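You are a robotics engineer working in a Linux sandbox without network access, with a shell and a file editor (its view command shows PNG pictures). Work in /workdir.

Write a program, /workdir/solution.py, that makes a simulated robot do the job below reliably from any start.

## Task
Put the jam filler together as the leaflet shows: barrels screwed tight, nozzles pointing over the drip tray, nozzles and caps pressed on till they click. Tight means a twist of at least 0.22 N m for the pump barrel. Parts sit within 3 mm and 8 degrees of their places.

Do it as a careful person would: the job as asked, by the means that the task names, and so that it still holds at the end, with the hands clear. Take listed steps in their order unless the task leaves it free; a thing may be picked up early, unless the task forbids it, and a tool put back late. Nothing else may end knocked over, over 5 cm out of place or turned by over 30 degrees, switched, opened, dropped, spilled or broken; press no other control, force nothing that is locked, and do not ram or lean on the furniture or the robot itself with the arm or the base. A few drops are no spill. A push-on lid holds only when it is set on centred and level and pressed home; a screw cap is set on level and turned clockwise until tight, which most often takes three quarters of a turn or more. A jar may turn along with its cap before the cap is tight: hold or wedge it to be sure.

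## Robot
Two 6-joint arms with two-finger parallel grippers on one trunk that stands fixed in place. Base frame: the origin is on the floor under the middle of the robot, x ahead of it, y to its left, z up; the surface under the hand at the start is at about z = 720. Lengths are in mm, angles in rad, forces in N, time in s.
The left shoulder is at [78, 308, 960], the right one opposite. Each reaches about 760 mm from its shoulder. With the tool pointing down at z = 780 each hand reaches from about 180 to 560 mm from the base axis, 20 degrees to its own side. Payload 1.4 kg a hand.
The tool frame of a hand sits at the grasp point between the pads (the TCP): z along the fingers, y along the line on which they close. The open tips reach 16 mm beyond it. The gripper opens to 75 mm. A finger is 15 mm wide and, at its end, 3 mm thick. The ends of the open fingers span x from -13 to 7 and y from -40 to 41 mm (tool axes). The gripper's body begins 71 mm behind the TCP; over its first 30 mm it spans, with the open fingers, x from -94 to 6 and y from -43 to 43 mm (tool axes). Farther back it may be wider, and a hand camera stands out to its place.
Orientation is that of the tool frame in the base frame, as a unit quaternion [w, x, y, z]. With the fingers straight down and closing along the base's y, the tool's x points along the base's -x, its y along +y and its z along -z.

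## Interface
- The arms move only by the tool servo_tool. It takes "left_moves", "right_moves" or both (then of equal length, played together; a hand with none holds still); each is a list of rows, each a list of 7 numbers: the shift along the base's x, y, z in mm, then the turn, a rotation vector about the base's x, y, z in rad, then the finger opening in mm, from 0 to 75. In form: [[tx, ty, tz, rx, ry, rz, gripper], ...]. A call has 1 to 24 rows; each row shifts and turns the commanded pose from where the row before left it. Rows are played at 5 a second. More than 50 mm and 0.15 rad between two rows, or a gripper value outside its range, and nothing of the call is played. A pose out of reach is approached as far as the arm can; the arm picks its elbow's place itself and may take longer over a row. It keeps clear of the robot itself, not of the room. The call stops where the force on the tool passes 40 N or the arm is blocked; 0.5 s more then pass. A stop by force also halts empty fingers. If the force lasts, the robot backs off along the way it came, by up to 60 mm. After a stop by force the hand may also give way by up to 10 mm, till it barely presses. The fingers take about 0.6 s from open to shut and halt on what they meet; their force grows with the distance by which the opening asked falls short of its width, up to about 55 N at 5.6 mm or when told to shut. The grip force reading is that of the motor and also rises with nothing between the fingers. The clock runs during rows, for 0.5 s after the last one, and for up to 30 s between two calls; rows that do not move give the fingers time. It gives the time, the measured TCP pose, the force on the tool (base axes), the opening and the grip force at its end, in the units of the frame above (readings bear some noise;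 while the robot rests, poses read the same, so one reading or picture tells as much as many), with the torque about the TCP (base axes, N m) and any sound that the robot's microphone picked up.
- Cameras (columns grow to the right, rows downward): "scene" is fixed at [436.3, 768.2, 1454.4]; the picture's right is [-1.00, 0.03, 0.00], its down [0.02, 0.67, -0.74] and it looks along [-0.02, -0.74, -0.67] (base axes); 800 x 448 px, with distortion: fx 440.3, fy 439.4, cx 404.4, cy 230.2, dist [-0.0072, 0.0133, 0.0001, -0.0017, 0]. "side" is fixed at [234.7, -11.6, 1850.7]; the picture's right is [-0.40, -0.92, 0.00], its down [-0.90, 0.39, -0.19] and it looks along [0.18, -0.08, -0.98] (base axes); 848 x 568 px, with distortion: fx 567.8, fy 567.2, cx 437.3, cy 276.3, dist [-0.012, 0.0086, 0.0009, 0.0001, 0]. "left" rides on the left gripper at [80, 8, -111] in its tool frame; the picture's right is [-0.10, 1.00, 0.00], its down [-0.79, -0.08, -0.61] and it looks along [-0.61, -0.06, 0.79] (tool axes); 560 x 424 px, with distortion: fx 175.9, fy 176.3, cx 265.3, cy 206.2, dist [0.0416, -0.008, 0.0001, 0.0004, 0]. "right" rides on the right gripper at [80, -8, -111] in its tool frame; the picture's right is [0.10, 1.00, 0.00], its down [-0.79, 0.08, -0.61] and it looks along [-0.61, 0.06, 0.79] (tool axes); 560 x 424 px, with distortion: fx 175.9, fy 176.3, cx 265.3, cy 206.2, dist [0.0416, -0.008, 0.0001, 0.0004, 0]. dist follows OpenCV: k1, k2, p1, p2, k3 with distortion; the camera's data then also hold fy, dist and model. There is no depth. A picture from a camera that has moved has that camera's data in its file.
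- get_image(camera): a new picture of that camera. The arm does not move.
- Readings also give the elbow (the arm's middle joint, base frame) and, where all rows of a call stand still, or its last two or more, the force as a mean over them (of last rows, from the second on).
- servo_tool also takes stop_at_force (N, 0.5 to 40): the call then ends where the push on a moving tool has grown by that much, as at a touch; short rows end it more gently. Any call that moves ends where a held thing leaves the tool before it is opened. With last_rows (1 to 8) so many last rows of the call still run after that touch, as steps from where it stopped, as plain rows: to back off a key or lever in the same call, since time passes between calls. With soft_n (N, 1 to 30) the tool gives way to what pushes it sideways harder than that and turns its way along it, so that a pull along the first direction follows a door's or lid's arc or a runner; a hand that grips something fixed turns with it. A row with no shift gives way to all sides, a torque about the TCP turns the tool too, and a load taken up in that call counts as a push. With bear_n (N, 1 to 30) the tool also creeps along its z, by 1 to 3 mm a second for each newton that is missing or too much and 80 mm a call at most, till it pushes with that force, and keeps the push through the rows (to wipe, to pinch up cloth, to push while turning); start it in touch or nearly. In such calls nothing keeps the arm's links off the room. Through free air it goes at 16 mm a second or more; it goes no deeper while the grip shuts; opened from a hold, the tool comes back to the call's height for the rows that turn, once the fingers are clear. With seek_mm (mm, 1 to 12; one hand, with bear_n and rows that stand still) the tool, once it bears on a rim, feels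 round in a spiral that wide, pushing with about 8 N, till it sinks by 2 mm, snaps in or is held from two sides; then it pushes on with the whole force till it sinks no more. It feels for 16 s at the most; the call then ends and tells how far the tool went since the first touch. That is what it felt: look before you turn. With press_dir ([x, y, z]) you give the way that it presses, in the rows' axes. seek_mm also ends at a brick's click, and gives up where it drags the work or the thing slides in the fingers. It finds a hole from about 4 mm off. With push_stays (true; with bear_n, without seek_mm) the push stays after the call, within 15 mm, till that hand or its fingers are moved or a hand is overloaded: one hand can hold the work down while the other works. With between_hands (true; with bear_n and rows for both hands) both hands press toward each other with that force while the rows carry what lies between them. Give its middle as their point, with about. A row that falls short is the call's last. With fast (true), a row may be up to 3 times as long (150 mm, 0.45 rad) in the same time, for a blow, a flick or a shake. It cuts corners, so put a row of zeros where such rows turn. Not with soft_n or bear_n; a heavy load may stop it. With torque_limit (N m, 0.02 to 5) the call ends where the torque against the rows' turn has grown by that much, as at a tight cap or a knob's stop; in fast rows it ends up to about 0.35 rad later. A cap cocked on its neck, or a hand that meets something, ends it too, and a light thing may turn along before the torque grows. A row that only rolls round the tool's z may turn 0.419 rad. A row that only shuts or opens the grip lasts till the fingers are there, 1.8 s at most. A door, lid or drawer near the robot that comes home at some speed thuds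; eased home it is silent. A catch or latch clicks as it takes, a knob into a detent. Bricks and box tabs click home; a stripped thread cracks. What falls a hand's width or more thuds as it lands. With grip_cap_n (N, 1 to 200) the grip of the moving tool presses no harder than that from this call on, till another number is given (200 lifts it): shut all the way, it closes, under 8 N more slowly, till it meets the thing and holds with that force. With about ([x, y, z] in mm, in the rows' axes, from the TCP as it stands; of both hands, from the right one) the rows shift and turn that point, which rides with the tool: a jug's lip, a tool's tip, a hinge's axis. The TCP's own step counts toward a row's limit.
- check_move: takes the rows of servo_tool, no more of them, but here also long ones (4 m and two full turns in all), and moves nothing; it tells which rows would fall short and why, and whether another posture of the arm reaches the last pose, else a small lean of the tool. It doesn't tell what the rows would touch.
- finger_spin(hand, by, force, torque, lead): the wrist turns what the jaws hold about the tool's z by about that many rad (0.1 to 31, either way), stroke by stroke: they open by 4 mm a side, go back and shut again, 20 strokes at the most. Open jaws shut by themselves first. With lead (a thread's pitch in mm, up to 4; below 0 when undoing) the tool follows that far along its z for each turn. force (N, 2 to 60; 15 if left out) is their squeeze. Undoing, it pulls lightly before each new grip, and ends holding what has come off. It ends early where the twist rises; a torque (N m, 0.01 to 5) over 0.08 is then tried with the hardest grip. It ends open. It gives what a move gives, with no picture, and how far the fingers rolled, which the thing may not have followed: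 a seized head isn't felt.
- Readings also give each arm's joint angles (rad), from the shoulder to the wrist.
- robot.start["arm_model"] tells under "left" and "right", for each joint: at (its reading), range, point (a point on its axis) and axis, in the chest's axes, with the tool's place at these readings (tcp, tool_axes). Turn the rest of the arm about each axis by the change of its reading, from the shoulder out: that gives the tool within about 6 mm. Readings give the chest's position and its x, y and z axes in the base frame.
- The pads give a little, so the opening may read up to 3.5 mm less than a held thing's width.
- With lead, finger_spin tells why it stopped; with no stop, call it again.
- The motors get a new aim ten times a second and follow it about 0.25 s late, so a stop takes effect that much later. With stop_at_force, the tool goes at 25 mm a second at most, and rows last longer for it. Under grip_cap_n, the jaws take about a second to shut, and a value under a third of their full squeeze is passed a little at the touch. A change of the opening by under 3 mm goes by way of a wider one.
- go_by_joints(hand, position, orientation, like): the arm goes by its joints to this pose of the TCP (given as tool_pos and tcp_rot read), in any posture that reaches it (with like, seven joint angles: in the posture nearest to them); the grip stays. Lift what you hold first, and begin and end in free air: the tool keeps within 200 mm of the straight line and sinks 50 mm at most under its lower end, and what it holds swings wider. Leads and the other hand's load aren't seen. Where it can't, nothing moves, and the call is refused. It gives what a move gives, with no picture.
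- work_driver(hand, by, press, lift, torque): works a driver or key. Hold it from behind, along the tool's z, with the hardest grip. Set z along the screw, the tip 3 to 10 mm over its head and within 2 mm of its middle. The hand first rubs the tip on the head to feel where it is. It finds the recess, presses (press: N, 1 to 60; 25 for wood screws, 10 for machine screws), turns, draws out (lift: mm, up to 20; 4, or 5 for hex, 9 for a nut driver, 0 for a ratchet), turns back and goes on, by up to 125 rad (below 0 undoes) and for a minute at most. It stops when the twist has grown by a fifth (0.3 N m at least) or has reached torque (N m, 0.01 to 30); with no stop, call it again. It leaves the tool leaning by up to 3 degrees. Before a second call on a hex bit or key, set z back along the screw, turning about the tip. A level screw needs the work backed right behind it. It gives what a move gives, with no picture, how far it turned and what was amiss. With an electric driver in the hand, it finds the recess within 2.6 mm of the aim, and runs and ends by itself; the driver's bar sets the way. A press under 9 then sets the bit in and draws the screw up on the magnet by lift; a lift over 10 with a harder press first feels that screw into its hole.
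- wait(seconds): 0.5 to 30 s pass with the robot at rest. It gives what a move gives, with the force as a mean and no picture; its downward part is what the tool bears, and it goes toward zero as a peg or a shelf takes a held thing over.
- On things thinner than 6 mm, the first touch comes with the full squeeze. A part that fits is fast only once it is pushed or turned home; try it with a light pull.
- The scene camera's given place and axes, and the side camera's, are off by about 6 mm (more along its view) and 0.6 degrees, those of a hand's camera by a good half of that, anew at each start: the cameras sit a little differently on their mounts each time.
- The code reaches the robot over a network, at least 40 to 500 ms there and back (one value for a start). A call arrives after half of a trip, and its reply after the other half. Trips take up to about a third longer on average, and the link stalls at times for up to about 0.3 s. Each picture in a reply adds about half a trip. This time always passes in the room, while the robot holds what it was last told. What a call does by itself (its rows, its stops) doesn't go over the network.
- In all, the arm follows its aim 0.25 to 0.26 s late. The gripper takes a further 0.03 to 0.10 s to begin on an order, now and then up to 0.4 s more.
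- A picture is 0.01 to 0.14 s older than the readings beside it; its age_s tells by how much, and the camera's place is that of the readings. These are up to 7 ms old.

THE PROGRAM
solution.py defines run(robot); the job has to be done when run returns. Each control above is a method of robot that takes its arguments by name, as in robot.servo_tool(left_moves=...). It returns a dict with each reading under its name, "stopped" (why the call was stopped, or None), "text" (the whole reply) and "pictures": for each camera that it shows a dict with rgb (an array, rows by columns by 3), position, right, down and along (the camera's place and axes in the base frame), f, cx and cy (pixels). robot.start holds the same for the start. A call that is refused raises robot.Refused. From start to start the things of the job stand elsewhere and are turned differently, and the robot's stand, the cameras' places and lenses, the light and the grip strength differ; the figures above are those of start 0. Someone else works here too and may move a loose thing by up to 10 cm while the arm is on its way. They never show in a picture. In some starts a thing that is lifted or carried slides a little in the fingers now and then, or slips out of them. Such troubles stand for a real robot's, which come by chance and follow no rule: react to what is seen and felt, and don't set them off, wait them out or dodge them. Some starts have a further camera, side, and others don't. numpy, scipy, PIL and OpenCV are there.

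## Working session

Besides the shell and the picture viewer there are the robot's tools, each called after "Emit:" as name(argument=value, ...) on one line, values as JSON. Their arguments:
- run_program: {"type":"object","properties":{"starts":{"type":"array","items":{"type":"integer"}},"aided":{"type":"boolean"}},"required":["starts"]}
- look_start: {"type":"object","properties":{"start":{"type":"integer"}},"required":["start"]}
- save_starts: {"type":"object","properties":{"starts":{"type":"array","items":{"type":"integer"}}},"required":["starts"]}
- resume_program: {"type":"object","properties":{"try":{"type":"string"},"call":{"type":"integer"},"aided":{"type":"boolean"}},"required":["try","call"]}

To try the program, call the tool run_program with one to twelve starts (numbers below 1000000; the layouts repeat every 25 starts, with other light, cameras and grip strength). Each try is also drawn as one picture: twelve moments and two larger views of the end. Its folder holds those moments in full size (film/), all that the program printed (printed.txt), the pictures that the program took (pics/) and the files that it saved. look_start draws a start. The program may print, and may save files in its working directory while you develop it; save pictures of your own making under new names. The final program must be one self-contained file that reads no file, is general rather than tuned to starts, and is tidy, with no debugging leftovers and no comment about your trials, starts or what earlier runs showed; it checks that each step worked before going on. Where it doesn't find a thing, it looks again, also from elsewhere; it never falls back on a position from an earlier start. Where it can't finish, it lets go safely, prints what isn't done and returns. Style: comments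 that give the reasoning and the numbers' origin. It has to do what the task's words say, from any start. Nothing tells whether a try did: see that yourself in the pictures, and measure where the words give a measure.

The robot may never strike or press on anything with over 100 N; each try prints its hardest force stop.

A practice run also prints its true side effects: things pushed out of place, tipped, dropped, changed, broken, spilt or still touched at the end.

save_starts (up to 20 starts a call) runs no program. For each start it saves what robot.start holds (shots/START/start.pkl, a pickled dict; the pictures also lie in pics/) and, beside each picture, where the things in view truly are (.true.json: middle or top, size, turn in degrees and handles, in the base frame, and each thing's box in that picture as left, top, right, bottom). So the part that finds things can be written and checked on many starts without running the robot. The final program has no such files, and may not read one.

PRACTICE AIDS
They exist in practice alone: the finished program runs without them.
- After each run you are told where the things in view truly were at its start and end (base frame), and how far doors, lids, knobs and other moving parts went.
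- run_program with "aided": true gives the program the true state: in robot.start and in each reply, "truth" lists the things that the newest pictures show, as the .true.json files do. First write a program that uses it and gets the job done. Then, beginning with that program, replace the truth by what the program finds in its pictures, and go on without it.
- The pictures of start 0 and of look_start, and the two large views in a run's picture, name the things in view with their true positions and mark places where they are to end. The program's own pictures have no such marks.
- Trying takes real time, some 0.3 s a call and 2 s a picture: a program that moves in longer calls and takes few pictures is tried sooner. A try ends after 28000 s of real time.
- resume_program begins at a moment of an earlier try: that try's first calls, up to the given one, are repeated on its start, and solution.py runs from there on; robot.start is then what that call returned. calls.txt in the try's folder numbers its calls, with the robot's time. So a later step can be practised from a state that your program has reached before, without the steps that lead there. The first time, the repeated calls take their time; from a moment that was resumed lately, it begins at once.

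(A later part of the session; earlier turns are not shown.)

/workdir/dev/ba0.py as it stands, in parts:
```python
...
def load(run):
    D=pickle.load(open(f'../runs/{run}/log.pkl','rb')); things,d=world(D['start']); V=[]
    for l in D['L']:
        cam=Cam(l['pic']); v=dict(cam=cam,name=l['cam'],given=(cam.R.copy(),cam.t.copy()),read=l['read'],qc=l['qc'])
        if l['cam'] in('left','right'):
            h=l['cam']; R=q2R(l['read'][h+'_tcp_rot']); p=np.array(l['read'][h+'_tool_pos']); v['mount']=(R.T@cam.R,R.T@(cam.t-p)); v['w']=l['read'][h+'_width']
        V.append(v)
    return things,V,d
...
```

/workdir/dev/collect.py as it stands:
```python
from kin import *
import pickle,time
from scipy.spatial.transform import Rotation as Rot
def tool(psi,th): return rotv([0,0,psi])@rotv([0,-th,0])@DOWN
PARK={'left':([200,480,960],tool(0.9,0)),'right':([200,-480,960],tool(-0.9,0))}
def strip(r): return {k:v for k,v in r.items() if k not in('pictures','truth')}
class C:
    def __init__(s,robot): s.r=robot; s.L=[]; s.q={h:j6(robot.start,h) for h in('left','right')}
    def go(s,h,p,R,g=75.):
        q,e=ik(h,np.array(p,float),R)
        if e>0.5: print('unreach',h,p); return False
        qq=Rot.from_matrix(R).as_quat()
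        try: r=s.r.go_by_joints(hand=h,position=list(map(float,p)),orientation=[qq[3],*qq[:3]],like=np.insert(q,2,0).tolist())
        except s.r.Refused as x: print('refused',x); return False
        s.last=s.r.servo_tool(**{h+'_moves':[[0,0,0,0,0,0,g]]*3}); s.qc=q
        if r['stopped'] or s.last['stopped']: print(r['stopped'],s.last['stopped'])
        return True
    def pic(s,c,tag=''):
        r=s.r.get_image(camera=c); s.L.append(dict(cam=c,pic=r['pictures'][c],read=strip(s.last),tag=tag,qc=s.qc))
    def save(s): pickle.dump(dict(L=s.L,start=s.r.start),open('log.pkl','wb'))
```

```bash
cd /workdir; cat dev/geo.py; cat dev/G.json
```

```text
# offline parametric geometry + edge measurement (calibration tool)
from kin import *
from scipy.spatial import ConvexHull
import json,os
G=dict(pl_x0=-125,pl_x1=108,pl_y=97,pl_z=6,bl_x0=-58,bl_x1=100,bl_y=86,bl_z=37,
 nk_y=60,nk_ri=12.5,nk_ro=16.5,nk_z=57,nz_x=-40.6,nz_y=21.4,nz_ri=6.5,nz_ro=11,nz_z=50,hp_x=72,hp_ri=15.5,hp_ro=21,hp_z=54,
 rb_y=60,rb_w=3,rb_x0=-105,rb_x1=-73,rb_z=12,rf_x=-120,rk_x=-61,rf_y=30,
 va_r=11.5,va_z=9,va_kr=6.5,va_h=20, ri_ri=17.5,ri_ro=23,ri_h=8,
 pi_r=16.5,pi_z=14,pi_rr=6,pi_z2=76,pi_tr=4,pi_h=98,
 ba_cr=23.5,ba_cz=15,ba_r=20.5,ba_ri=17,ba_h=70, ca_r=11.5,ca_z=19,ca_tr=9,ca_h=22,
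 br_x=75,br_y=11,br_z=6,br_hx=30,br_hy=11,br_h=24,br_ox=60,br_or=5,
 tr_x=55,tr_y=25,tr_h=18,
 li_sr=41,li_z0=8,li_r=48,li_z1=12,li_kr=10,li_h=32,
 fo_r=40,fo_z=4,fo_sr=4.5,fo_z2=42,fo_kr=9,fo_h=60,
 ho_nr=15,ho_z0=20,ho_z1=45,ho_r=45.5,ho_h=118,
 no_z0=12,no_r=10.5,no_h=34,no_sz=24,no_sr=3.5,no_l=63.5,
 ra_x0=-90,ra_x1=25,ra_y=88,ra_z=4,ra_nx=-70,ra_ny=62,ra_hr=21,ra_hz=24,ra_nr=11,ra_nz=20)
if os.path.exists('/workdir/dev/G.json'): G.update(json.load(open('/workdir/dev/G.json')))
class Shape:
    def __init__(s): s.rows=[];s.lab=[];s.tubes=[];s.boxes=[]
    def add(s,lab,C,T,r=0.,slope=0.,side=0.):
        n=len(C); s.rows.append(np.c_[C,np.broadcast_to(T,(n,3)),np.broadcast_to(r,n),np.full(n,slope),np.full(n,side)]); s.lab+=[lab]*n
    def circle(s,lab,r,z,x=0,y=0,n=32):
        a=(np.arange(n)+.5)*2*np.pi/n; s.add(lab,np.c_[x+r*np.cos(a),y+r*np.sin(a),np.full(n,z)],np.c_[-np.sin(a),np.cos(a),0*a])
    def line(s,lab,a,b,n):
        a=np.array(a,float);b=np.array(b,float); t=((np.arange(n)+1)/(n+1))[:,None]; s.add(lab,a+t*(b-a),(b-a)/np.linalg.norm(b-a))
    def flank(s,lab,a,b,r0,r1,n):
        a=np.array(a,float);b=np.array(b,float); t=((np.arange(n)+1)/(n+1)); L=np.linalg.norm(b-a)
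        for sd in(-1,1): s.add(lab,a+t[:,None]*(b-a),(b-a)/L,r0+t*(r1-r0),(r1-r0)/L,sd)
    def tube(s,lab,ri,ro,z0,z1,x=0,y=0,n=32,m=4,bottom=True):
        s.tubes.append((x,y,ri,ro,z0,z1)); s.circle(lab+'.top',ro,z1,x,y,n)
        if bottom: s.circle(lab+'.bot',ro,z0,x,y,n)
        if ri: s.circle(lab+'.in',ri,z1,x,y,n)
        if m: s.flank(lab+'.side',(x,y,z0),(x,y,z1),ro,ro,m)
    def box(s,lab,x0,x1,y0,y1,z0,z1,nx=20,ny=20,nz=0):
        s.boxes.append((x0,y0,z0,x1,y1,z1))
        for z,l in((z0,'.bot'),(z1,'.top')):
            for y in(y0,y1): s.line(lab+l,(x0,y,z),(x1,y,z),nx)
            for x in(x0,x1): s.line(lab+l,(x,y0,z),(x,y1,z),ny)
        if nz:
            for x in(x0,x1):
                for y in(y0,y1): s.line(lab+'.side',(x,y,z0),(x,y,z1),nz)
    def done(s):
        s.E=np.vstack(s.rows); s.lab=np.array(s.lab); s.tubes=np.array(s.tubes,float).reshape(-1,6); s.boxes=np.array(s.boxes,float).reshape(-1,6); return s
    def points(s,eye):
        C,T,r,sl,sd=s.E[:,:3],s.E[:,3:6],s.E[:,6],s.E[:,7],s.E[:,8]
        d=eye-C; h=(d*T).sum(1); u=d-h[:,None]*T; D=np.linalg.norm(u,axis=1)+1e-9; u/=D[:,None]
        c=np.clip((r+sl*h)/D,-1,1); rad=c[:,None]*u+(sd*np.sqrt(1-c*c))[:,None]*np.cross(T,u)
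        return C+r[:,None]*rad,T+sl[:,None]*rad
    def hides(s,eye,P,e=0.5):
        d=P-eye; d[np.abs(d)<1e-9]=1e-9; hit=np.zeros(len(P),bool)
        for x,y,ri,ro,z0,z1 in s.tubes:
            a=(z0+e-eye[2])/d[:,2];b=(z1-e-eye[2])/d[:,2]; t0=np.maximum(np.minimum(a,b),0);t1=np.minimum(np.maximum(a,b),1)
            o=eye[:2]-(x,y); A=(d[:,:2]**2).sum(1);B=d[:,:2]@o;Cc=o@o
            f=lambda t:A*t*t+2*B*t+Cc
            hit|=(t0<t1)&(f(np.clip(-B/A,t0,t1))<(ro-e)**2)&((ri==0)|(np.maximum(f(t0),f(t1))>(ri+e)**2))
        for bx in s.boxes:
            a=(bx[:3]+e-eye)/d;b=(bx[3:]-e-eye)/d
            hit|=np.maximum(np.minimum(a,b).max(1),0)<np.minimum(np.maximum(a,b).min(1),1)
        return hit
def build(kind,G):
    g=type('g',(),G); s=Shape()
    if kind=='base':
        s.box('plate',g.pl_x0,g.pl_x1,-g.pl_y,g.pl_y,0,g.pl_z,40,40); s.box('block',g.bl_x0,g.bl_x1,-g.bl_y,g.bl_y,g.pl_z,g.bl_z,36,36,5)
        for sg in(-1,1):
            s.tube('neck',g.nk_ri,g.nk_ro,g.bl_z,g.nk_z,0,sg*g.nk_y); s.tube('nsock',g.nz_ri,g.nz_ro,g.bl_z,g.nz_z,g.nz_x,sg*g.nz_y,20,3)
            s.box('rib',g.rb_x0,g.rb_x1,sg*g.rb_y-g.rb_w,sg*g.rb_y+g.rb_w,g.pl_z,g.rb_z,7,1)
        for x in(g.rf_x,g.rk_x): s.box('rib',x-g.rb_w,x+g.rb_w,-g.rf_y,g.rf_y,g.pl_z,g.rb_z,1,12)
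        s.tube('hsock',g.hp_ri,g.hp_ro,g.bl_z,g.hp_z,g.hp_x,0)
    if kind=='rack':
        s.box('rack',g.ra_x0,g.ra_x1,-g.ra_y,g.ra_y,0,g.ra_z,24,30); s.tube('rh',0,g.ra_hr,g.ra_z,g.ra_hz)
        for sg in(-1,1): s.tube('rn',0,g.ra_nr,g.ra_z,g.ra_nz,g.ra_nx,sg*g.ra_ny,20,3)
    if kind=='valve': s.tube('va',0,g.va_r,0,g.va_z,n=24,m=2); s.tube('vak',0,g.va_kr,g.va_z,g.va_h,n=16,m=3)
    if kind=='ring': s.tube('ring',g.ri_ri,g.ri_ro,0,g.ri_h,n=40,m=2); s.circle('ring.inb',g.ri_ri,0)
    if kind=='piston': s.tube('pih',0,g.pi_r,0,g.pi_z,m=3); s.tube('pir',0,g.pi_rr,g.pi_z,g.pi_z2,n=12,m=14); s.tube('pit',0,g.pi_tr,g.pi_z2,g.pi_h,n=10,m=5)
    if kind=='barrel': s.tube('bac',g.ba_ri,g.ba_cr,0,g.ba_cz,n=40,m=3); s.tube('bat',g.ba_ri,g.ba_r,g.ba_cz,g.ba_h,n=40,m=12)
    if kind=='cap':
        s.tube('cap',0,g.ca_r,0,g.ca_z,n=24,m=4); s.tubes.append((0,0,0,g.ca_tr,g.ca_z-2,g.ca_h)); s.circle('cap.t',g.ca_tr,g.ca_h,n=20)
    if kind=='bar':
        s.box('bar',-g.br_x,g.br_x,-g.br_y,g.br_y,0,g.br_z,32,4); s.box('handle',-g.br_hx,g.br_hx,-g.br_hy,g.br_hy,g.br_z,g.br_h,14,4,3)
        for sg in(-1,1): s.circle('hole',g.br_or,g.br_z,sg*g.br_ox,0,14)
    if kind=='tray': s.box('tray',-g.tr_x,g.tr_x,-g.tr_y,g.tr_y,0,g.tr_h,22,10,3)
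    if kind=='lid': s.tube('lis',0,g.li_sr,0,g.li_z0,n=48,m=0); s.tube('lid',0,g.li_r,g.li_z0,g.li_z1,n=60,m=0); s.tube('lik',0,g.li_kr,g.li_z1,g.li_h,n=20)
    if kind=='follower': s.tube('fop',0,g.fo_r,0,g.fo_z,n=56,m=0); s.tube('fos',0,g.fo_sr,g.fo_z,g.fo_z2,n=10,m=8); s.tube('fok',0,g.fo_kr,g.fo_z2,g.fo_h,n=20)
    if kind=='hopper':
        s.tube('hon',0,g.ho_nr,0,g.ho_z0,n=24); s.flank('hocone',(0,0,g.ho_z0),(0,0,g.ho_z1),g.ho_nr,g.ho_r,8); s.tube('hop',g.ho_r-2.5,g.ho_r,g.ho_z1,g.ho_h,n=60,m=14)
        s.tubes.append((0,0,0,30,(g.ho_z0+g.ho_z1)/2,g.ho_z1))
    if kind=='nozzle':
        s.tube('noh',0,g.no_r,g.no_z0,g.no_h,n=24,m=5); s.flank('spout',(-g.no_r,0,g.no_sz),(-g.no_l+6,0,g.no_sz),g.no_sr,g.no_sr,10)
    return s.done()
PRE=dict(base=('pl','bl','nk','nz','hp','rb','rf','rk'),rack=('ra',),valve=('va',),ring=('ri',),piston=('pi',),barrel=('ba',),cap=('ca',),bar=('br',),tray=('tr',),lid=('li',),follower=('fo',),hopper=('ho',),nozzle=('no',))
NAME={'drip tray':'tray','pump valve':'valve','seal ring':'ring','piston':'piston','push bar':'bar','jam hopper':'hopper','follower plate':'follower','hopper lid':'lid','pump barrel':'barrel','piston cap':'cap','filling nozzle':'nozzle'}
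def Rz(a): return rotv([0,0,a])
def hand_hulls(w,m=3):
    H=[]
    for sg in(-1,1):
        y=w/2-m
        pts=[(7+m,y,16+m),(-8-m,y,16+m),(7+m,y+3+2*m,16+m),(-8-m,y+3+2*m,16+m),(7+m,y,-64),(7+m,y+22+2*m,-64),(-80,y,-64),(-80,y+22+2*m,-64)]
        H.append(np.array(pts)*(1,sg,1))
    H.append(np.array([(x,y,z) for x in(-94,9+m) for y in(-48,48) for z in(-90,-58)]))
    H.append(np.array([(x,y,z) for x in(-80,-10) for y in(-34,34) for z in(-190,-80)]))
    return [ConvexHull(h).equations for h in H]
def hull_hides(eq,eye,P):
    a=eq[:,:3]@eye+eq[:,3]; b=(P-eye)@eq[:,:3].T; b[np.abs(b)<1e-9]=1e-9; t=-a/b
    return np.maximum(np.where(b<0,t,-1).max(1),0)<np.minimum(np.where(b>0,t,2).min(1),1)
def samples(cam,things,SH,hand=None):
    """things: list of dict(kind,R,t). returns arrays"""
    out=[]; h,w=cam.rgb.shape[:2]
    for i,o in enumerate(things):
        P,T=SH[o['kind']].points(o['R'].T@(cam.t-o['t'])); X=P@o['R'].T+o['t']; T=T@o['R'].T
        c=(X-cam.t)@cam.R; ok=(c[:,2]>15)&(np.abs(c[:,:2])<2*c[:,2:]).all(1); idx=np.flatnonzero(ok)
        if not len(idx): continue
        uv=cam.proj(X[idx]); ok=(uv>4).all(1)&(uv<(w-5,h-5)).all(1); idx=idx[ok]
        out.append(np.c_[np.full(len(idx),i),idx,X[idx],T[idx]])
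    A=np.vstack(out); X=A[:,2:5]; vis=np.ones(len(X),bool)
    for o in things:
        k=np.flatnonzero(vis); vis[k]&=~SH[o['kind']].hides(o['R'].T@(cam.t-o['t']),(X[k]-o['t'])@o['R'])
    if hand:
        p,R,wd=hand
        for eq in hand_hulls(wd): vis&=~hull_hides(eq,R.T@(cam.t-p),(X-p)@R)
    A=A[vis]; X=A[:,2:5]; uv=cam.proj(X); t=cam.proj(X+0.1*A[:,5:8])-uv; L=np.linalg.norm(t,axis=1); t/=L[:,None]+1e-12
    return dict(obj=A[:,0].astype(int),idx=A[:,1].astype(int),X=X,uv=uv,n=np.c_[-t[:,1],t[:,0]],ppm=L*10)
def prep(rgb): return cv2.GaussianBlur(np.sqrt(rgb.astype(np.float32)+8)*16,(0,0),0.5)
def search(img,uv,n,W,sig):
    s=np.arange(-W-1,W+1.01,0.5); t=np.c_[n[:,1],-n[:,0]]; prof=0
    for k in(-1,0,1):
        p=(uv[:,None]+s[None,:,None]*n[:,None]+k*0.9*t[:,None]).astype(np.float32)
        prof=prof+cv2.remap(img,p[...,0],p[...,1],cv2.INTER_CUBIC,borderMode=cv2.BORDER_REPLICATE)/3
    g=np.linalg.norm(prof[:,2:]-prof[:,:-2],axis=2); s=s[1:-1]
    pk=(g[:,1:-1]>=g[:,:-2])&(g[:,1:-1]>g[:,2:]); sc=np.where(pk,g[:,1:-1]*np.exp(-0.5*(s[1:-1]/sig)**2),0)
    j=sc.argmax(1)+1; i=np.arange(len(g)); a,b,c=g[i,j-1],g[i,j],g[i,j+1]
    off=s[j]+0.25*(a-c)/np.minimum(a-2*b+c,-1e-6)
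    return off,np.where(sc.max(1)>0,b,0)
def grad3(cam,X,n):
    uv=cam.proj(X); return np.stack([((cam.proj(X+0.01*e)-uv)*n).sum(1)*100 for e in np.eye(3)],1)
def colours(rgb):
    f=rgb.astype(np.float32); f=f/np.median(f.reshape(-1,3),0)*np.median(f); r,g,b=f[...,0],f[...,1],f[...,2]; s=f.max(2)+12
    return dict(red=np.clip((r-np.maximum(g,b))/s*2.5-.3,0,1),green=np.clip((g-np.maximum(r,b))/s*4-.3,0,1),blue=np.clip((b-np.maximum(r,g))/s*4-.5,0,1))
def overlay(cam,S,scale=3,gain=1.6):
    im=cv2.resize(np.clip(cam.rgb*gain,0,255).astype(np.uint8),None,fx=scale,fy=scale,interpolation=cv2.INTER_CUBIC)
    for p in S['uv']: cv2.circle(im,tuple(((p+.5)*scale*8-4).astype(int)),8,(255,255,0),-1,cv2.LINE_AA,3)
    return im
{"pl_x0": -123.29576219328466, "pl_x1": 108.51182486153816, "pl_y": 99.51962455299154, "pl_z": 14.13916191438737, "bl_x0": -57.01745980712952, "bl_x1": 100.1864637276255, "bl_y": 87.70405817134883, "bl_z": 43.56746195775772, "nk_y": 60.043600497499476, "nk_ri": 12.161330640455786, "nk_ro": 16.5, "nk_z": 66.24485161873649, "nz_x": -40.07633400094704, "nz_y": 22.004678173475348, "nz_ri": 5.879378965479694, "nz_ro": 10.5, "nz_z": 58.397073072662415, "hp_x": 72.80197560313901, "hp_ri": 16.975940175066867, "hp_ro": 22.0, "hp_z": 63.82469087462875, "rb_y": 60.030322125655005, "rb_w": 3.0987371195487197, "rb_x0": -106.19163292811763, "rb_x1": -71.08081957443787, "rb_z": 16.341115100379, "rf_x": -118.52127727899497, "rk_x": -59.06140800806704, "rf_y": 29.49322650979915, "va_r": 11.089001722289598, "va_z": 9.576071801165225, "va_kr": 6.628173959697422, "va_h": 20.0, "ri_ri": 17.508101896504893, "ri_ro": 22.47495011677234, "ri_h": 8.0, "pi_r": 15.923349989122428, "pi_z": 15.54315588672129, "pi_rr": 6.95143233018248, "pi_z2": 74.58757657393767, "pi_tr": 3.9972958116451642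, "pi_h": 98.0, "ba_cr": 23.0, "ba_cz": 17.34304553379769, "ba_r": 20.7, "ba_ri": 17.076922313337917, "ba_h": 70.0, "ca_r": 11.02684022517282, "ca_z": 18.334534685647842, "ca_tr": 8.988360640738575, "ca_h": 22.0, "br_x": 75.0, "br_y": 10.890925111699229, "br_z": 8.217565503388721, "br_hx": 29.611505838467867, "br_hy": 10.243360641374004, "br_h": 24.0, "br_ox": 59.97533422445361, "br_or": 4.615579813049985, "tr_x": 52.41973432375191, "tr_y": 24.573041039094356, "tr_h": 18.0, "li_sr": 38.163535463822676, "li_z0": 6.8554526009310095, "li_r": 47.71128353347388, "li_z1": 11.514822722044222, "li_kr": 9.262313100157149, "li_h": 32.0, "fo_r": 40.63712461463817, "fo_z": 4.076985851541927, "fo_sr": 4.9440064705489135, "fo_z2": 43.025969117759644, "fo_kr": 8.382695229824058, "fo_h": 60.0, "ho_nr": 16.239148843357157, "ho_z0": 18.46465810577859, "ho_z1": 41.540805346963985, "ho_r": 45.097346054838816, "ho_h": 118.0, "no_z0": 13.194387236933316, "no_r": 10.219166192690409, "no_h": 34.0, "no_sz": 24.094930350590552, "no_sr": 3.7591917822950824, "no_l": 63.49963147307065, "ra_x0": -99.20329152050302, "ra_x1": 40.31303019520733, "ra_y": 85.57005043882643, "ra_z": 5.757877704633167, "ra_nx": -74.84054561266586, "ra_ny": 55.09689629820864, "ra_hr": 21.606090050607794, "ra_hz": 30.228909864042016, "ra_nr": 9.708144571575493, "ra_nz": 22.512727734151003}
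```

View /workdir/start0/pics/000_side.png

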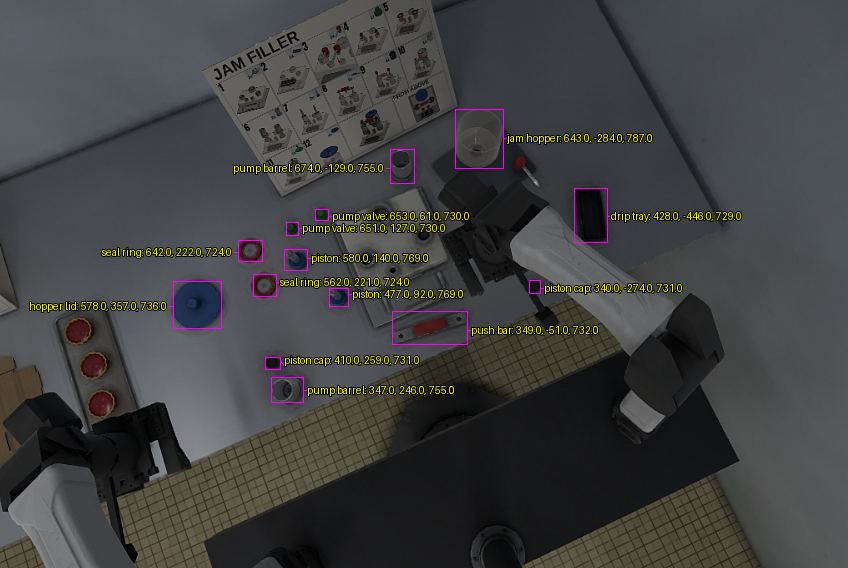

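```bash
cd /workdir; cat dev/ba0.py dev/fing.py dev/F2.json dev/err2.py; ls runs/006_start4/pics | head -70 | tr '\n' ' '; cat shots/4/pics/*scene*.true.json | head -c 3000; ls shots/4 shots/4/pics
```

```text
from geo import *
import pickle,sys,glob,copy
def world(start):
    th=[]
    for t in start['truth']:
        k=NAME[t['name']]; c=np.array(t['centre']); y=np.radians(t['yaw']); p=np.array([c[0],c[1],t['foot_top_z'][0]])
        if k=='nozzle': y+=np.pi/2; p+=Rz(y)@[26.5,0,0]
        th.append(dict(kind=k,t=p,R=Rz(y),t0=p.copy()))
    hop=[o for o in th if o['kind']=='hopper'][0]; noz=[o for o in th if o['kind']=='nozzle'][0]
    R=noz['R']; d=R.T@(noz['t']-hop['t'])
    th.append(dict(kind='nozzle',t=hop['t']+R@(d*(1,-1,1)),R=R.copy())); th.append(dict(kind='rack',t=np.r_[hop['t'][:2],720],R=R.copy()))
    return th,d
def coarse(cam,things,hand):
    col=colours(cam.rgb); pts={'red':[],'green':[],'blue':[]}
    for o in things:
        ring=lambda r,z,n:[o['t']+(r*np.cos(a),r*np.sin(a),z) for a in np.arange(n)*2*np.pi/n]
        k=o['kind']
        if k=='ring': pts['red']+=ring(20,5,12)
        if k=='valve': pts['green']+=ring(6,7,6)
        if k=='piston': pts['blue']+=ring(12,8,8)
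        if k=='lid': pts['blue']+=ring(42,10,16)
        if k=='follower': pts['green']+=ring(34,3,16)
        if k=='nozzle': pts['red']+=ring(5,24,6)
        if k=='bar': pts['red']+=[o['t']+o['R']@(x,y,16) for x in(-24,-8,8,24) for y in(-6,6)]
    R0=cam.R.copy(); best=np.zeros(3)
    for step,n,bl in((1.5,5,2.5),(0.5,3,1.0)):
        g=np.arange(-n,n+1)*np.radians(step); W=best+np.stack(np.meshgrid(g,g,g),-1).reshape(-1,3); sc=np.zeros(len(W))
        for c,P in pts.items():
            P=np.array(P); P=P[((P-cam.t)@R0)[:,2]>30]
            if not len(P): continue
            D=P-cam.t; X=cam.t+D-np.cross(W[:,None],D[None]); uv=cam.proj(X).astype(np.float32)
            sc+=cv2.remap(cv2.GaussianBlur(col[c],(0,0),bl),uv[...,0],uv[...,1],cv2.INTER_LINEAR).sum(1)
        best=W[sc.argmax()]
    cam.R=rotv(best)@R0
    return best
def handpose(v):
    c=v['cam']
    if 'mount' not in v: return None
    Rm,tm=v['mount']; R=c.R@Rm.T; return c.t-R@tm,R,v['w']
def fitcam(v,things,SH,sched=((6,3),(4,2),(3,1.2),(2,1)),skip=('base','rack')):
    cam=v['cam']
    for W,sig in sched:
        S=samples(cam,things,SH,handpose(v)); off,st=search(v['img'],S['uv'],S['n'],W,sig)
        use=np.array([things[i]['kind'] not in skip for i in S['obj']])&(st>4)
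        g=grad3(cam,S['X'],S['n']); J=-np.c_[g,np.cross(S['X']-cam.t,g)]; x=np.zeros(6)
        w0=use*np.minimum(st/25,1)**2
        for _ in range(6):
            r=off-J@x; w=w0/(1+(r/(0.35*sig))**2)
            x=np.linalg.solve(J.T@(J*w[:,None])+np.diag([.05]*3+[50]*3),J.T@(w*off))
        cam.t=cam.t+x[:3]; cam.R=rotv(x[3:])@cam.R
    return S,off-J@x,st
def load(run):
    D=pickle.load(open(f'../runs/{run}/log.pkl','rb')); things,d=world(D['start']); V=[]
    for l in D['L']:
        cam=Cam(l['pic']); v=dict(cam=cam,name=l['cam'],given=(cam.R.copy(),cam.t.copy()),read=l['read'],qc=l['qc'])
        if l['cam'] in('left','right'):
            h=l['cam']; R=q2R(l['read'][h+'_tcp_rot']); p=np.array(l['read'][h+'_tool_pos']); v['mount']=(R.T@cam.R,R.T@(cam.t-p)); v['w']=l['read'][h+'_width']
        V.append(v)
    return things,V,d
if __name__=='__main__':
    SH={k:build(k,G) for k in PRE}
    for run in sys.argv[1:]:
        things,V,d=load(run); print(run,d)
        for i,v in enumerate(V):
            v['img']=prep(v['cam'].rgb); coarse(v['cam'],things,None); S,r,st=fitcam(v,things,SH); del v['img']
            if i<8: print(i,v['name'],np.round(v['cam'].t-v['given'][1],1),np.round(np.degrees(logR(v['cam'].R@v['given'][0].T)),1),len(r),round(np.mean((np.abs(r)<.7)&(st>8)),2))
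        pickle.dump((things,V),open(f'/tmp/{run}.pkl','wb'))
from ba0 import *
import scipy.sparse as sp
F=dict(fx=7,o0=1.0,o1=3.5,o2=8,o3=14,o4=21,bx0=-6.5,bx1=-16,bx2=-31,tipz=16,hr=28.3,hx=-44,pya=38,pyb=38,iy=0,yo=0,ho=0)
def hand(F,w,side):
    g=type('g',(),F); s=Shape()
    for sg in(-1,1):
        y=w/2+g.iy+sg*side*g.yo
        K=[(g.fx,sg*(y+o),z) for o,z in((g.o0,14),(g.o1,-4),(g.o2,-18),(g.o3,-34),(g.o4,-50))]
        for i in range(4): s.line('outer%d'%i,K[i],K[i+1],5)
        K=[(x,sg*y,z) for x,z in((g.bx0,14),(g.bx1,-2),(g.bx2,-20))]
        if w>30:
            for i in range(2): s.line('inner%d'%i,K[i],K[i+1],6)
        if w>30: s.line('tip',(-5,sg*y,g.tipz),(g.fx-1,sg*y,g.tipz),3)
        s.line('plate',(-20,sg*g.pya,-85),(-55,sg*g.pyb,-85),8)
    s.flank('house',(g.hx,g.ho*side,-88),(g.hx,g.ho*side,-106),g.hr,g.hr,10)
    return s.done()
views=[]
for s in range(25):
    d=pickle.load(open(f'../shots/{s}/start.pkl','rb'))
    for h in('left','right'): views.append(((s,h),d['pictures'][h],d,h))
for s in(4,10,22):
    for l in pickle.load(open(f'../runs/006_start{s}/log.pkl','rb'))['L'][2::2]: views.append(((s,l['cam']),l['pic'],l['read'],l['cam']))
M={};V=[]
for key,p,r,h in views:
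    c=Cam(p); R=q2R(r[h+'_tcp_rot']); t=np.array(r[h+'_tool_pos'])
    if key not in M:
        m=r['arm_model'][h]; R=np.array(m['tool_axes']).T; t=np.array(m['tcp'])+(0,0,960)
        c.R=R.T@c.R; c.t=R.T@(c.t-t); M[key]=dict(R=c.R,t=c.t,x=np.zeros(6))
    V.append((key,c,prep(c.rgb),r[h+'_width']))
keys=['o0','o1','o2','o3','o4','bx0','bx1','bx2','hr','tipz','pya','pyb','yo']; ids={k:len(keys)+6*i for i,k in enumerate(M)}; n=len(keys)+6*len(M)
def setc(key,c): m=M[key]; c.R=rotv(m['x'][3:])@m['R']; c.t=m['t']+m['x'][:3]
for W,sig in((20,12),(12,6),(8,4),(5,2),(3,1.5),(3,1.5),(3,1),(3,1),(3,1),(3,1),(2,1)):
    H=np.zeros((n,n));b=np.zeros(n); ST=[]
    for key,c,img,w in V:
        setc(key,c); sh=hand(F,w,1 if key[1]=='left' else -1); X,T=sh.points(c.t); uv=c.proj(X); t=c.proj(X+.1*T)-uv; t/=np.linalg.norm(t,axis=1)[:,None]; nn=np.c_[-t[:,1],t[:,0]]
        off,st=search(img,uv,nn,W,sig); g=grad3(c,X,nn); ok=(uv[:,1]<418)&(st>10)
        J=np.c_[np.array([((hand({**F,k:F[k]+.1},w,1 if key[1]=='left' else -1).points(c.t)[0]-X)*g).sum(1)*10 for k in keys]).T,-g,-np.cross(X-c.t,g)]
        wt=ok/(1+(off/(.6*sig))**2)*.5; I=np.r_[np.arange(len(keys)),ids[key]+np.arange(6)]
        H[np.ix_(I,I)]+=J.T@(J*wt[:,None]); b[I]+=J.T@(wt*off); ST+=list(zip(sh.lab[ok],off[ok]))
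    for k,i in ids.items():
        pr=np.array([1/7]*3+[1/.0035**2]*3); H[i:i+6,i:i+6]+=np.diag(pr); b[i:i+6]-=pr*M[k]['x']
    H[range(len(keys)),range(len(keys))]+=.1
    x=np.linalg.solve(H,b)
    for j,k in enumerate(keys): F[k]+=x[j]
    for k,i in ids.items(): M[k]['x']+=x[i:i+6]
    print({k:round(float(F[k]),2) for k in keys},{str(l):round(float(np.median([abs(o) for a,o in ST if a==l])),2) for l in set(a for a,_ in ST)}) if W<=2 else 0
X=np.array([m['x'] for m in M.values()]); print(X.mean(0),X.std(0))
for s in(4,10,22):
    for h in('left','right'): print(s,h,M[(s,h)]['x']*[1,1,1,1e3,1e3,1e3])
ims=[]
for key,c,img,w in (V[2],V[7],V[51],V[52]):
    setc(key,c); X,T=hand(F,w,1 if key[1]=='left' else -1).points(c.t); ims.append(overlay(c,dict(uv=c.proj(X)),3,2.2)[510:,300:1260])
save('/tmp/a.png',np.vstack([np.hstack(ims[:2]),np.hstack(ims[2:])]),1)
json.dump(F,open('F2.json','w'))
{"fx": 7, "o0": 1.7261866456670973, "o1": 4.546539304399351, "o2": 8.118317675616758, "o3": 15.317635025775283, "o4": 21.807271224393265, "bx0": -6.705336638410038, "bx1": -20.056025907495776, "bx2": -31.09082223517264, "tipz": 15.485342109177163, "hr": 28.174748677007024, "hx": -44, "pya": 36.94302462639721, "pyb": 36.92390361743941, "iy": 0, "yo": 0.13265964155541168, "ho": 0}from ba0 import *
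sys.argv=sys.argv[:1]
from err import grav
def skew(v): return np.array([[0,-v[2],v[1]],[v[2],0,-v[0]],[-v[1],v[0],0]])
from scipy.optimize import least_squares
for run in ('006_start4','006_start10','006_start22'):
  things,V=pickle.load(open(f'/tmp/{run}.pkl','rb'))
  for h in('left','right'):
    vs=[v for v in V if v['name']==h]
    D=[]
    for v in vs:
        q=j6(v['read'],h); p,R=fk(h,q); R0,t0=v['given']; D.append((q,R.T@R0,R.T@(t0-p),grav(h,q),v['cam'].R,v['cam'].t))
    def res(x,mode):
        out=[]
        for q,Rm,tm,tau,Rc,tc in D:
            dq=x[:6].copy()
            if 'g' in mode: dq[1:5]+=x[12:16]*tau[1:5]
            p,R,ps,ax,Rs,ts=fk(h,q+dq,True)
            if 'l' in mode: p=p+x[16:19]+x[19]*(ps[2]-ps[1])/264+x[20]*(ps[3]-ps[2])/252
            out.append(np.r_[tc-(p+R@(tm+x[6:9])),200*logR(Rc@(R@rotv(x[9:12])@Rm).T)])
        return np.array(out)
    for mode in ('','g','l','gl','r','gr'):
        reg=.5/np.r_[[.1]*6,[2]*3,[.1 if 'r' in mode else .004]*3,[.03]*4,[10]*5]
        s=least_squares(lambda x:np.r_[res(x,mode).ravel(),x*reg],np.zeros(21),loss='soft_l1',x_scale=.5/reg); x=s.x; r=res(x,mode)
        print(run[4:],h,f'{mode:3}',np.round(1.48*np.median(np.abs(r),0),1),np.round(x[:6]*1e3),np.round(x[6:9],1),np.round(x[9:12]*1e3),np.round(x[12:16]*1e3,1) if 'g' in mode else '',np.round(x[16:],1) if 'l' in mode else '')
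000_left.json 000_left.png 000_right.json 000_right.png 000_scene.json 000_scene.png 000_side.json 000_side.png 005_scene.json 005_scene.png 006_side.json 006_side.png 009_left.json 009_left.png 013_left.json 013_left.png 016_left.json 016_left.png 020_left.json 020_left.png 023_left.json 023_left.png 027_left.json 027_left.png 030_left.json 030_left.png 034_left.json 034_left.png 037_left.json 037_left.png 041_left.json 041_left.png 044_left.json 044_left.png 048_left.json 048_left.png 051_left.json 051_left.png 055_left.json 055_left.png 058_left.json 058_left.png 062_left.json 062_left.png 065_left.json 065_left.png 069_left.json 069_left.png 072_left.json 072_left.png 076_left.json 076_left.png 079_left.json 079_left.png 083_left.json 083_left.png 086_left.json 086_left.png 090_left.json 090_left.png 093_left.json 093_left.png 097_left.json 097_left.png 103_right.json 103_right.png 106_right.json 106_right.png 110_right.json 110_right.png {"time_s": 0.0, "things": [{"name": "drip tray", "centre": [346.0, -260.0, 729.0], "size": [110.0, 50.0, 18.0], "yaw": -91.0, "tilt": 0, "foot_top_z": [720.0, 738.0], "box": [423, 153, 451, 187]}, {"name": "pump valve", "centre": [317.0, 147.0, 730.0], "size": [23.0, 23.0, 20.0], "yaw": -71.0, "tilt": 0, "foot_top_z": [720.0, 740.0], "box": [489, 283, 499, 294]}, {"name": "seal ring", "centre": [404.0, 121.0, 724.0], "size": [46.0, 46.0, 8.0], "yaw": 152.0, "tilt": 0, "foot_top_z": [720.0, 728.0], "box": [441, 277, 462, 296]}, {"name": "piston", "centre": [672.0, 149.0, 769.0], "size": [33.0, 33.0, 98.0], "yaw": 165.0, "tilt": 0, "foot_top_z": [720.0, 818.0], "box": [322, 288, 338, 324]}, {"name": "pump valve", "centre": [587.0, 248.0, 730.0], "size": [23.0, 23.0, 20.0], "yaw": 21.0, "tilt": 0, "foot_top_z": [720.0, 740.0], "box": [373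, 343, 385, 355]}, {"name": "seal ring", "centre": [583.0, 318.0, 724.0], "size": [46.0, 46.0, 8.0], "yaw": -19.0, "tilt": 0, "foot_top_z": [720.0, 728.0], "box": [375, 369, 399, 392]}, {"name": "piston", "centre": [672.0, 76.0, 769.0], "size": [33.0, 33.0, 98.0], "yaw": -95.0, "tilt": 0, "foot_top_z": [720.0, 818.0], "box": [318, 261, 334, 296]}, {"name": "push bar", "centre": [351.0, -44.0, 732.0], "size": [150.0, 22.0, 24.0], "yaw": -84.0, "tilt": 0, "foot_top_z": [720.0, 744.0], "box": [441, 206, 472, 254]}, {"name": "jam hopper", "centre": [650.0, -279.0, 787.0], "size": [91.0, 91.0, 118.0], "yaw": -95.0, "tilt": 0, "foot_top_z": [728.0, 846.0], "box": [296, 132, 336, 179]}, {"name": "follower plate", "centre": [451.0, -226.0, 750.0], "size": [80.0, 80.0, 60.0], "yaw": -79.0, "tilt": 0, "foot_top_z": [720.0, 780.0], "box": [384, 166, 415, 196]}, {"name": "hopper lid", "centre": [439.0, 315.0, 736.0], "size": [96.0, 96.0, 32.0], "yaw": -88.0, "tilt": 0, "foot_top_z": [720.0, 752.0], "box": [435, 343, 484, 387]}, {"name": "pump barrel", "centre": [566.0, 170.0, 755.0], "size": [47.0, 47.0, 70.0], "yaw": -34.0, "tilt": 0, "foot_top_z": [720.0, 790.0], "box": [371, 290, 394, 327]}, {"name": "piston cap", "centre": [312.0, 92.0, 731.0], "size": [23.0, 23.0, 22.0], "yaw": 158.0, "tilt": 0, "foot_top_z": [720.0, 742.0], "box": [483, 262, 494, 275]}, {"name": "filling nozzle", "centre": [553.0, -215.0, 747.0], "size": [21.0, 74.0, 34.0], "yaw": -95.0, "tilt": 0, "foot_top_z": [730.0, 764.0], "box": [345, 179, 375, 191]}, {"name": "pump barrel", "centre": [486.0, 203.0, 755.0], "size": [47.0, 47.0, 70.0], "yaw": -160.0, "tilt": 0, "foot_top_z": [720.0, 790.0], "box": [412, 296, 435, 334]}, {"name": "piston cap", "centre": [450.0, -318.0, 731.0], "size": [23.0, 23.0, 22.0], "yaw":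 -110.0, "tilt": 0, "foot_top_z": [720.0, 742.0], "box": [389, 154, 398, 166]}]}shots/4:
pics
start.pkl

shots/4/pics:
000_left.json
000_left.png
000_left.true.json
000_right.json
000_right.png
000_right.true.json
000_scene.json
000_scene.png
000_scene.true.json
000_side.json
000_side.png
000_side.true.json
```

```bash
cd /workdir; cat solution.py; python -c "
import sys; sys.path.insert(0,'dev')
from kin import *
import pickle
d=pickle.load(open('runs/006_start4/log.pkl','rb'))
L=d['L']
print(len(L),[ (i,l['cam'],l['tag']) for i,l in enumerate(L)][:10])
ims=[np.clip(L[i]['pic']['rgb']*1.7,0,255).astype(np.uint8) for i in (4,10,16,22,32,40)]
im=np.vstack([np.hstack(ims[:3]),np.hstack(ims[3:])])
cv2.imwrite('/tmp/a.png',im[:,:,::-1])
"
```

```text
import sys; sys.path.insert(0,'/workdir/dev')
from collect import *
def run(robot):
    t0=time.time()
    c=C(robot); rng=np.random.default_rng(1)
    T=robot.start['truth']
    hop=[t for t in T if t['name']=='jam hopper'][0]['centre']
    by=hop[1]+235
    for h in('left','right'): c.go(h,*PARK[h])
    c.pic('scene'); c.pic('side')
    for h in('left','right'):
        sg=1 if h=='left' else -1
        n=0
        while n<26:
            p=np.array([rng.uniform(400,600),by+rng.uniform(-60,200)*sg*(1 if sg>0 else 0.5),rng.uniform(865,930)])
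            rad=np.arctan2(p[1]-300*sg,p[0]-60)
            th=rng.uniform(0,0.6); psi=rad+rng.uniform(-1.3,1.3)
            q,e=ik(h,p,tool(psi,th))
            if e>0.1 or (q-LO).min()<0.06 or (HI-q).min()<0.06: continue
            if np.hypot(*(p[:2]-hop[:2]))<150: continue
            if c.go(h,p,tool(psi,th),[75.,75.,40.,20.,0.][n%5]): c.pic(h); n+=1
        c.go(h,*PARK[h])
    c.save(); print('real',t0,time.time())
54 [(0, 'scene', ''), (1, 'side', ''), (2, 'left', ''), (3, 'left', ''), (4, 'left', ''), (5, 'left', ''), (6, 'left', ''), (7, 'left', ''), (8, 'left', ''), (9, 'left', '')]
```

View /tmp/a.png

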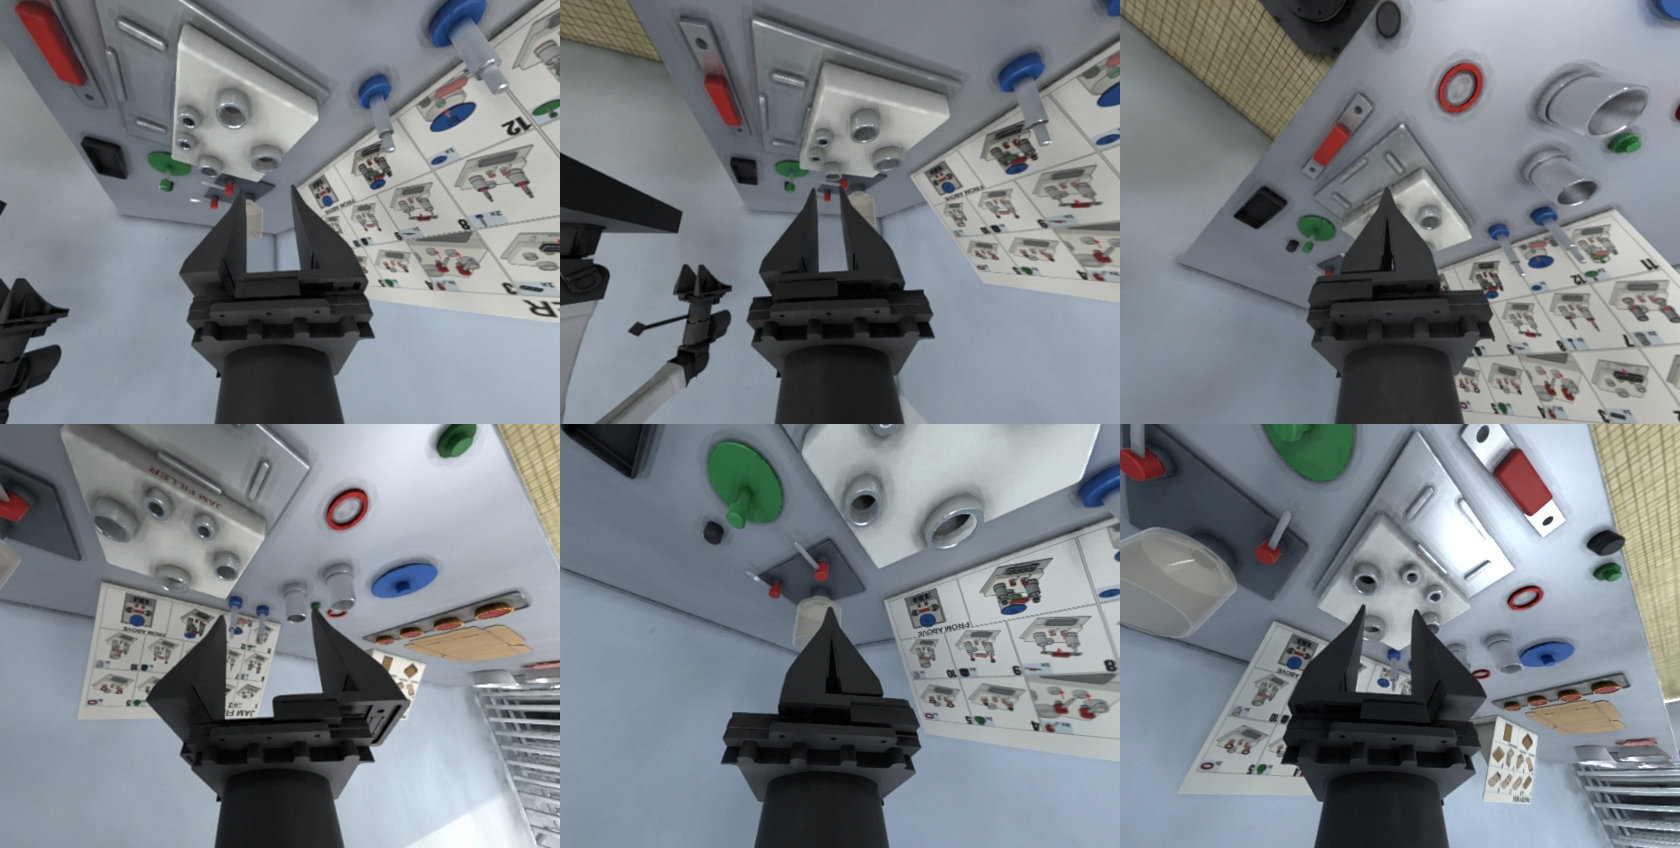

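```bash
cd /workdir/dev; cat err.py | head -12; df -h /workdir | tail -1; python - <<'E'
import pickle,numpy as np
for s in range(0,25,3):
    d=pickle.load(open(f'../shots/{s}/start.pkl','rb'))
    print(s,[ (k,v) for k,v in d.items() if 'chest' in k], list(d['pictures']), np.round(d['pictures']['scene']['position']))
print(d.keys()); print(d['text'][:1500])
E
timeout 500 python err2.py 2>&1 | grep -E " (l|gl) " 
```

```text
from ba0 import *
MASS=[(1,1.0,(80,1092)),(2,0.8,(200,1270)),(3,0.45,(350,1260)),(4,.4,(340,1200)),(5,0.7,(322,1130))]
def grav(h,q):
    p,R,ps,ax,Rs,ts=fk(h,q,True); s=1 if h=='left' else -1; tau=np.zeros(6)
    for i,m,(x,z) in MASS:
        c=Rs[i]@(x,300*s,z)+ts[i]
        for j in range(i+1): tau[j]+=np.cross(c-ps[j],(0,0,-9.81*m))@ax[j]/1000
    return tau
for run in sys.argv[1:]:
  things,V=pickle.load(open(f'/tmp/{run}.pkl','rb'))
  for h in('left','right'):
    E=[];A=[];Q=[];TAU=[];JJ=[];DQ=[];prev=None
/dev/vda        252G  1.9G   80G   3% /
0 [('chest position', [0.0, -0.1, 960.0]), ('chest axes', [[1.0, 0.0, 0.0], [0.0, 1.0, 0.0], [0.0, 0.0, 1.0]])] ['scene', 'right', 'left', 'side'] [ 436.  768. 1454.]
3 [('chest position', [0.0, -0.1, 960.0]), ('chest axes', [[1.0, 0.0, 0.0], [0.0, 1.0, 0.0], [0.0, 0.0, 1.0]])] ['scene', 'right', 'left', 'side'] [ 828. -452. 1593.]
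6 [('chest position', [0.0, 0.1, 959.9]), ('chest axes', [[1.0, 0.0, 0.0], [0.0, 1.0, 0.0], [0.0, 0.0, 1.0]])] ['scene', 'right', 'left', 'side'] [ 260.  860. 1422.]
9 [('chest position', [0.1, 0.2, 960.0]), ('chest axes', [[1.0, 0.0, 0.0], [0.0, 1.0, 0.0], [0.0, 0.0, 1.0]])] ['scene', 'right', 'left', 'side'] [ 610.  860. 1419.]
12 [('chest position', [-0.0, 0.2, 960.1]), ('chest axes', [[1.0, 0.0, 0.0], [0.0, 1.0, 0.0], [0.0, 0.0, 1.0]])] ['scene', 'right', 'left', 'side'] [ 816.  713. 1546.]
15 [('chest position', [0.1, 0.0, 960.0]), ('chest axes', [[1.0, 0.0, 0.0], [0.0, 1.0, 0.0], [0.0, 0.0, 1.0]])] ['scene', 'right', 'left', 'side'] [ 712. -399. 1654.]
18 [('chest position', [-0.0, -0.0, 960.1]), ('chest axes', [[1.0, 0.0, 0.0], [0.0, 1.0, 0.0], [0.0, 0.0, 1.0]])] ['scene', 'right', 'left', 'side'] [ 594.  683. 1519.]
21 [('chest position', [-0.1, -0.0, 960.0]), ('chest axes', [[1.0, 0.0, 0.0], [0.0, 1.0, 0.0], [0.0, 0.0, 1.0]])] ['scene', 'right', 'left', 'side'] [  92. -356. 1687.]
24 [('chest position', [0.1, -0.1, 960.1]), ('chest axes', [[1.0, 0.0, 0.0], [0.0, 1.0, 0.0], [0.0, 0.0, 1.0]])] ['scene', 'right', 'left', 'side'] [ 769. -424. 1589.]
dict_keys(['stopped', 'text', 'time_s', 'left_tool_pos', 'left_tcp_rot', 'left_ft_force', 'left_torque', 'left_width', 'left_grasp_force', 'left_joint angles', 'left_elbow', 'right_tool_pos', 'right_tcp_rot', 'right_ft_force', 'right_torque', 'right_width', 'right_grasp_force', 'right_joint angles', 'right_elbow', 'chest position', 'chest axes', 'pictures', 'arm_model'])
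time_s: 0.0
left_tool_pos: [333.1, 515.9, 953.1]
left_tcp_rot: [0.001, -0.005, 1.0, 0.006]
left_ft_force: [0.0, -0.1, 0.0]
left_torque: [-0.03, 0.0, -0.04]
left_width: 75.1
left_grasp_force: 0.1
left_joint angles: [-0.595, 0.428, 0.0, 1.408, 1.297, 1.581, -0.585]
left_elbow: [166.4, 375.2, 1199.3]
right_tool_pos: [307.2, -131.2, 994.1]
right_tcp_rot: [0.002, -0.004, 1.0, 0.004]
right_ft_force: [-0.3, 0.2, -0.5]
right_torque: [0.03, -0.03, -0.01]
right_width: 74.9
right_grasp_force: 0.1
right_joint angles: [0.524, 0.243, 0.0, 1.496, 1.396, 1.566, 0.515]
right_elbow: [131.6, -255.1, 1215.1]
chest position: [0.1, -0.1, 960.1]
chest axes: [[1.0, 0.0, 0.0], [0.0, 1.0, 0.0], [0.0, 0.0, 1.0]]
start4 left l   [0.8 0.9 0.9 0.5 0.6 0.5] [-19.  19.   8. -62. -66.  38.] [ 2.2 -0.9 -2.6] [1. 5. 0.]  [-10.2   4.7  11.2  -3.5  -1. ]
start4 left gl  [0.9 0.9 0.9 0.5 0.4 0.5] [-20.  26. -83. -59. -65.  37.] [ 2.2 -0.9 -1.7] [2. 3. 0.] [ -0.4  17.4 -11.5   7.9] [-10.8   4.6  13.2  -3.1  -1.3]
start4 right l   [0.4 0.5 0.7 0.3 0.5 0.6] [  1.   4.   4. -15.   5. -59.] [-2.4 -1.6  0.5] [4. 0. 1.]  [-2.9  0.7  2.3  0.1  0.8]
start4 right gl  [0.4 0.6 0.7 0.3 0.3 0.5] [  1.  -1.  -7. -14.   5. -59.] [-2.2 -1.6  2. ] [ 5. -3.  1.] [ 0.3  2.1  6.5 18.3] [-2.5  0.7  3.1 -0.   1. ]
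start10 left l   [0.5 0.7 0.7 0.5 0.4 0.7] [ -3.   7.   7. -34. -11.  12.] [-6.7 -1.   1.9] [3. 7. 0.]  [-5.2  2.3  4.6 -0.6  0.2]
start10 left gl  [0.5 0.6 0.8 0.5 0.3 0.7] [ -3.  -1. -10. -33. -11.  12.] [-6.4 -1.   3.2] [3. 5. 0.] [ 0.5  3.3  4.1 11.1] [-5.4  2.1  5.2 -0.7  0.9]
start10 right l   [0.6 0.9 0.6 0.4 0.8 0.5] [ 15.  15. -25.  72.  56. -10.] [ 2.8 -1.3 -5.5] [-1.  4.  1.]  [12.8  2.5 -2.4 -2.9 -1.7]
start10 right gl  [0.7 0.9 0.6 0.3 0.4 0.4] [ 16.  20. -62.  70.  55. -10.] [ 3.2 -1.6 -3.1] [-0. -0.  1.] [-0.3  6.5  9.2 24. ] [12.5  2.4 -0.2 -2.6 -1.6]
start22 left l   [0.6 0.2 0.6 0.7 0.5 0.5] [  5.  10. -18.  92.  12.  31.] [-3.1 -4.3  5.4] [5. 7. 1.]  [17.8  1.6 -4.  -0.3 -1.7]
start22 left gl  [0.6 0.3 0.6 0.7 0.5 0.5] [ 5.  5. -5. 90. 12. 31.] [-2.8 -4.3  6.7] [5. 5. 1.] [ 0.3 -2.8 11.5  8.5] [17.7  1.6 -3.4 -0.5 -1.1]
start22 right l   [0.7 0.5 0.7 0.4 0.4 0.6] [ -3.   7. -13.  39.  -7.  44.] [ 1.  -1.5  0.2] [-5.  5.  1.]  [ 6.1 -3.1 -5.9 -0.2 -0.3]
start22 right gl  [0.7 0.5 0.6 0.4 0.4 0.6] [ -3.   0. -26.  42.  -8.  44.] [ 1.1 -1.6  1.2] [-4.  3.  1.] [ 0.4  2.1  5.9 13.2] [ 6.5 -2.9 -6.4 -0.3 -0.2]
```

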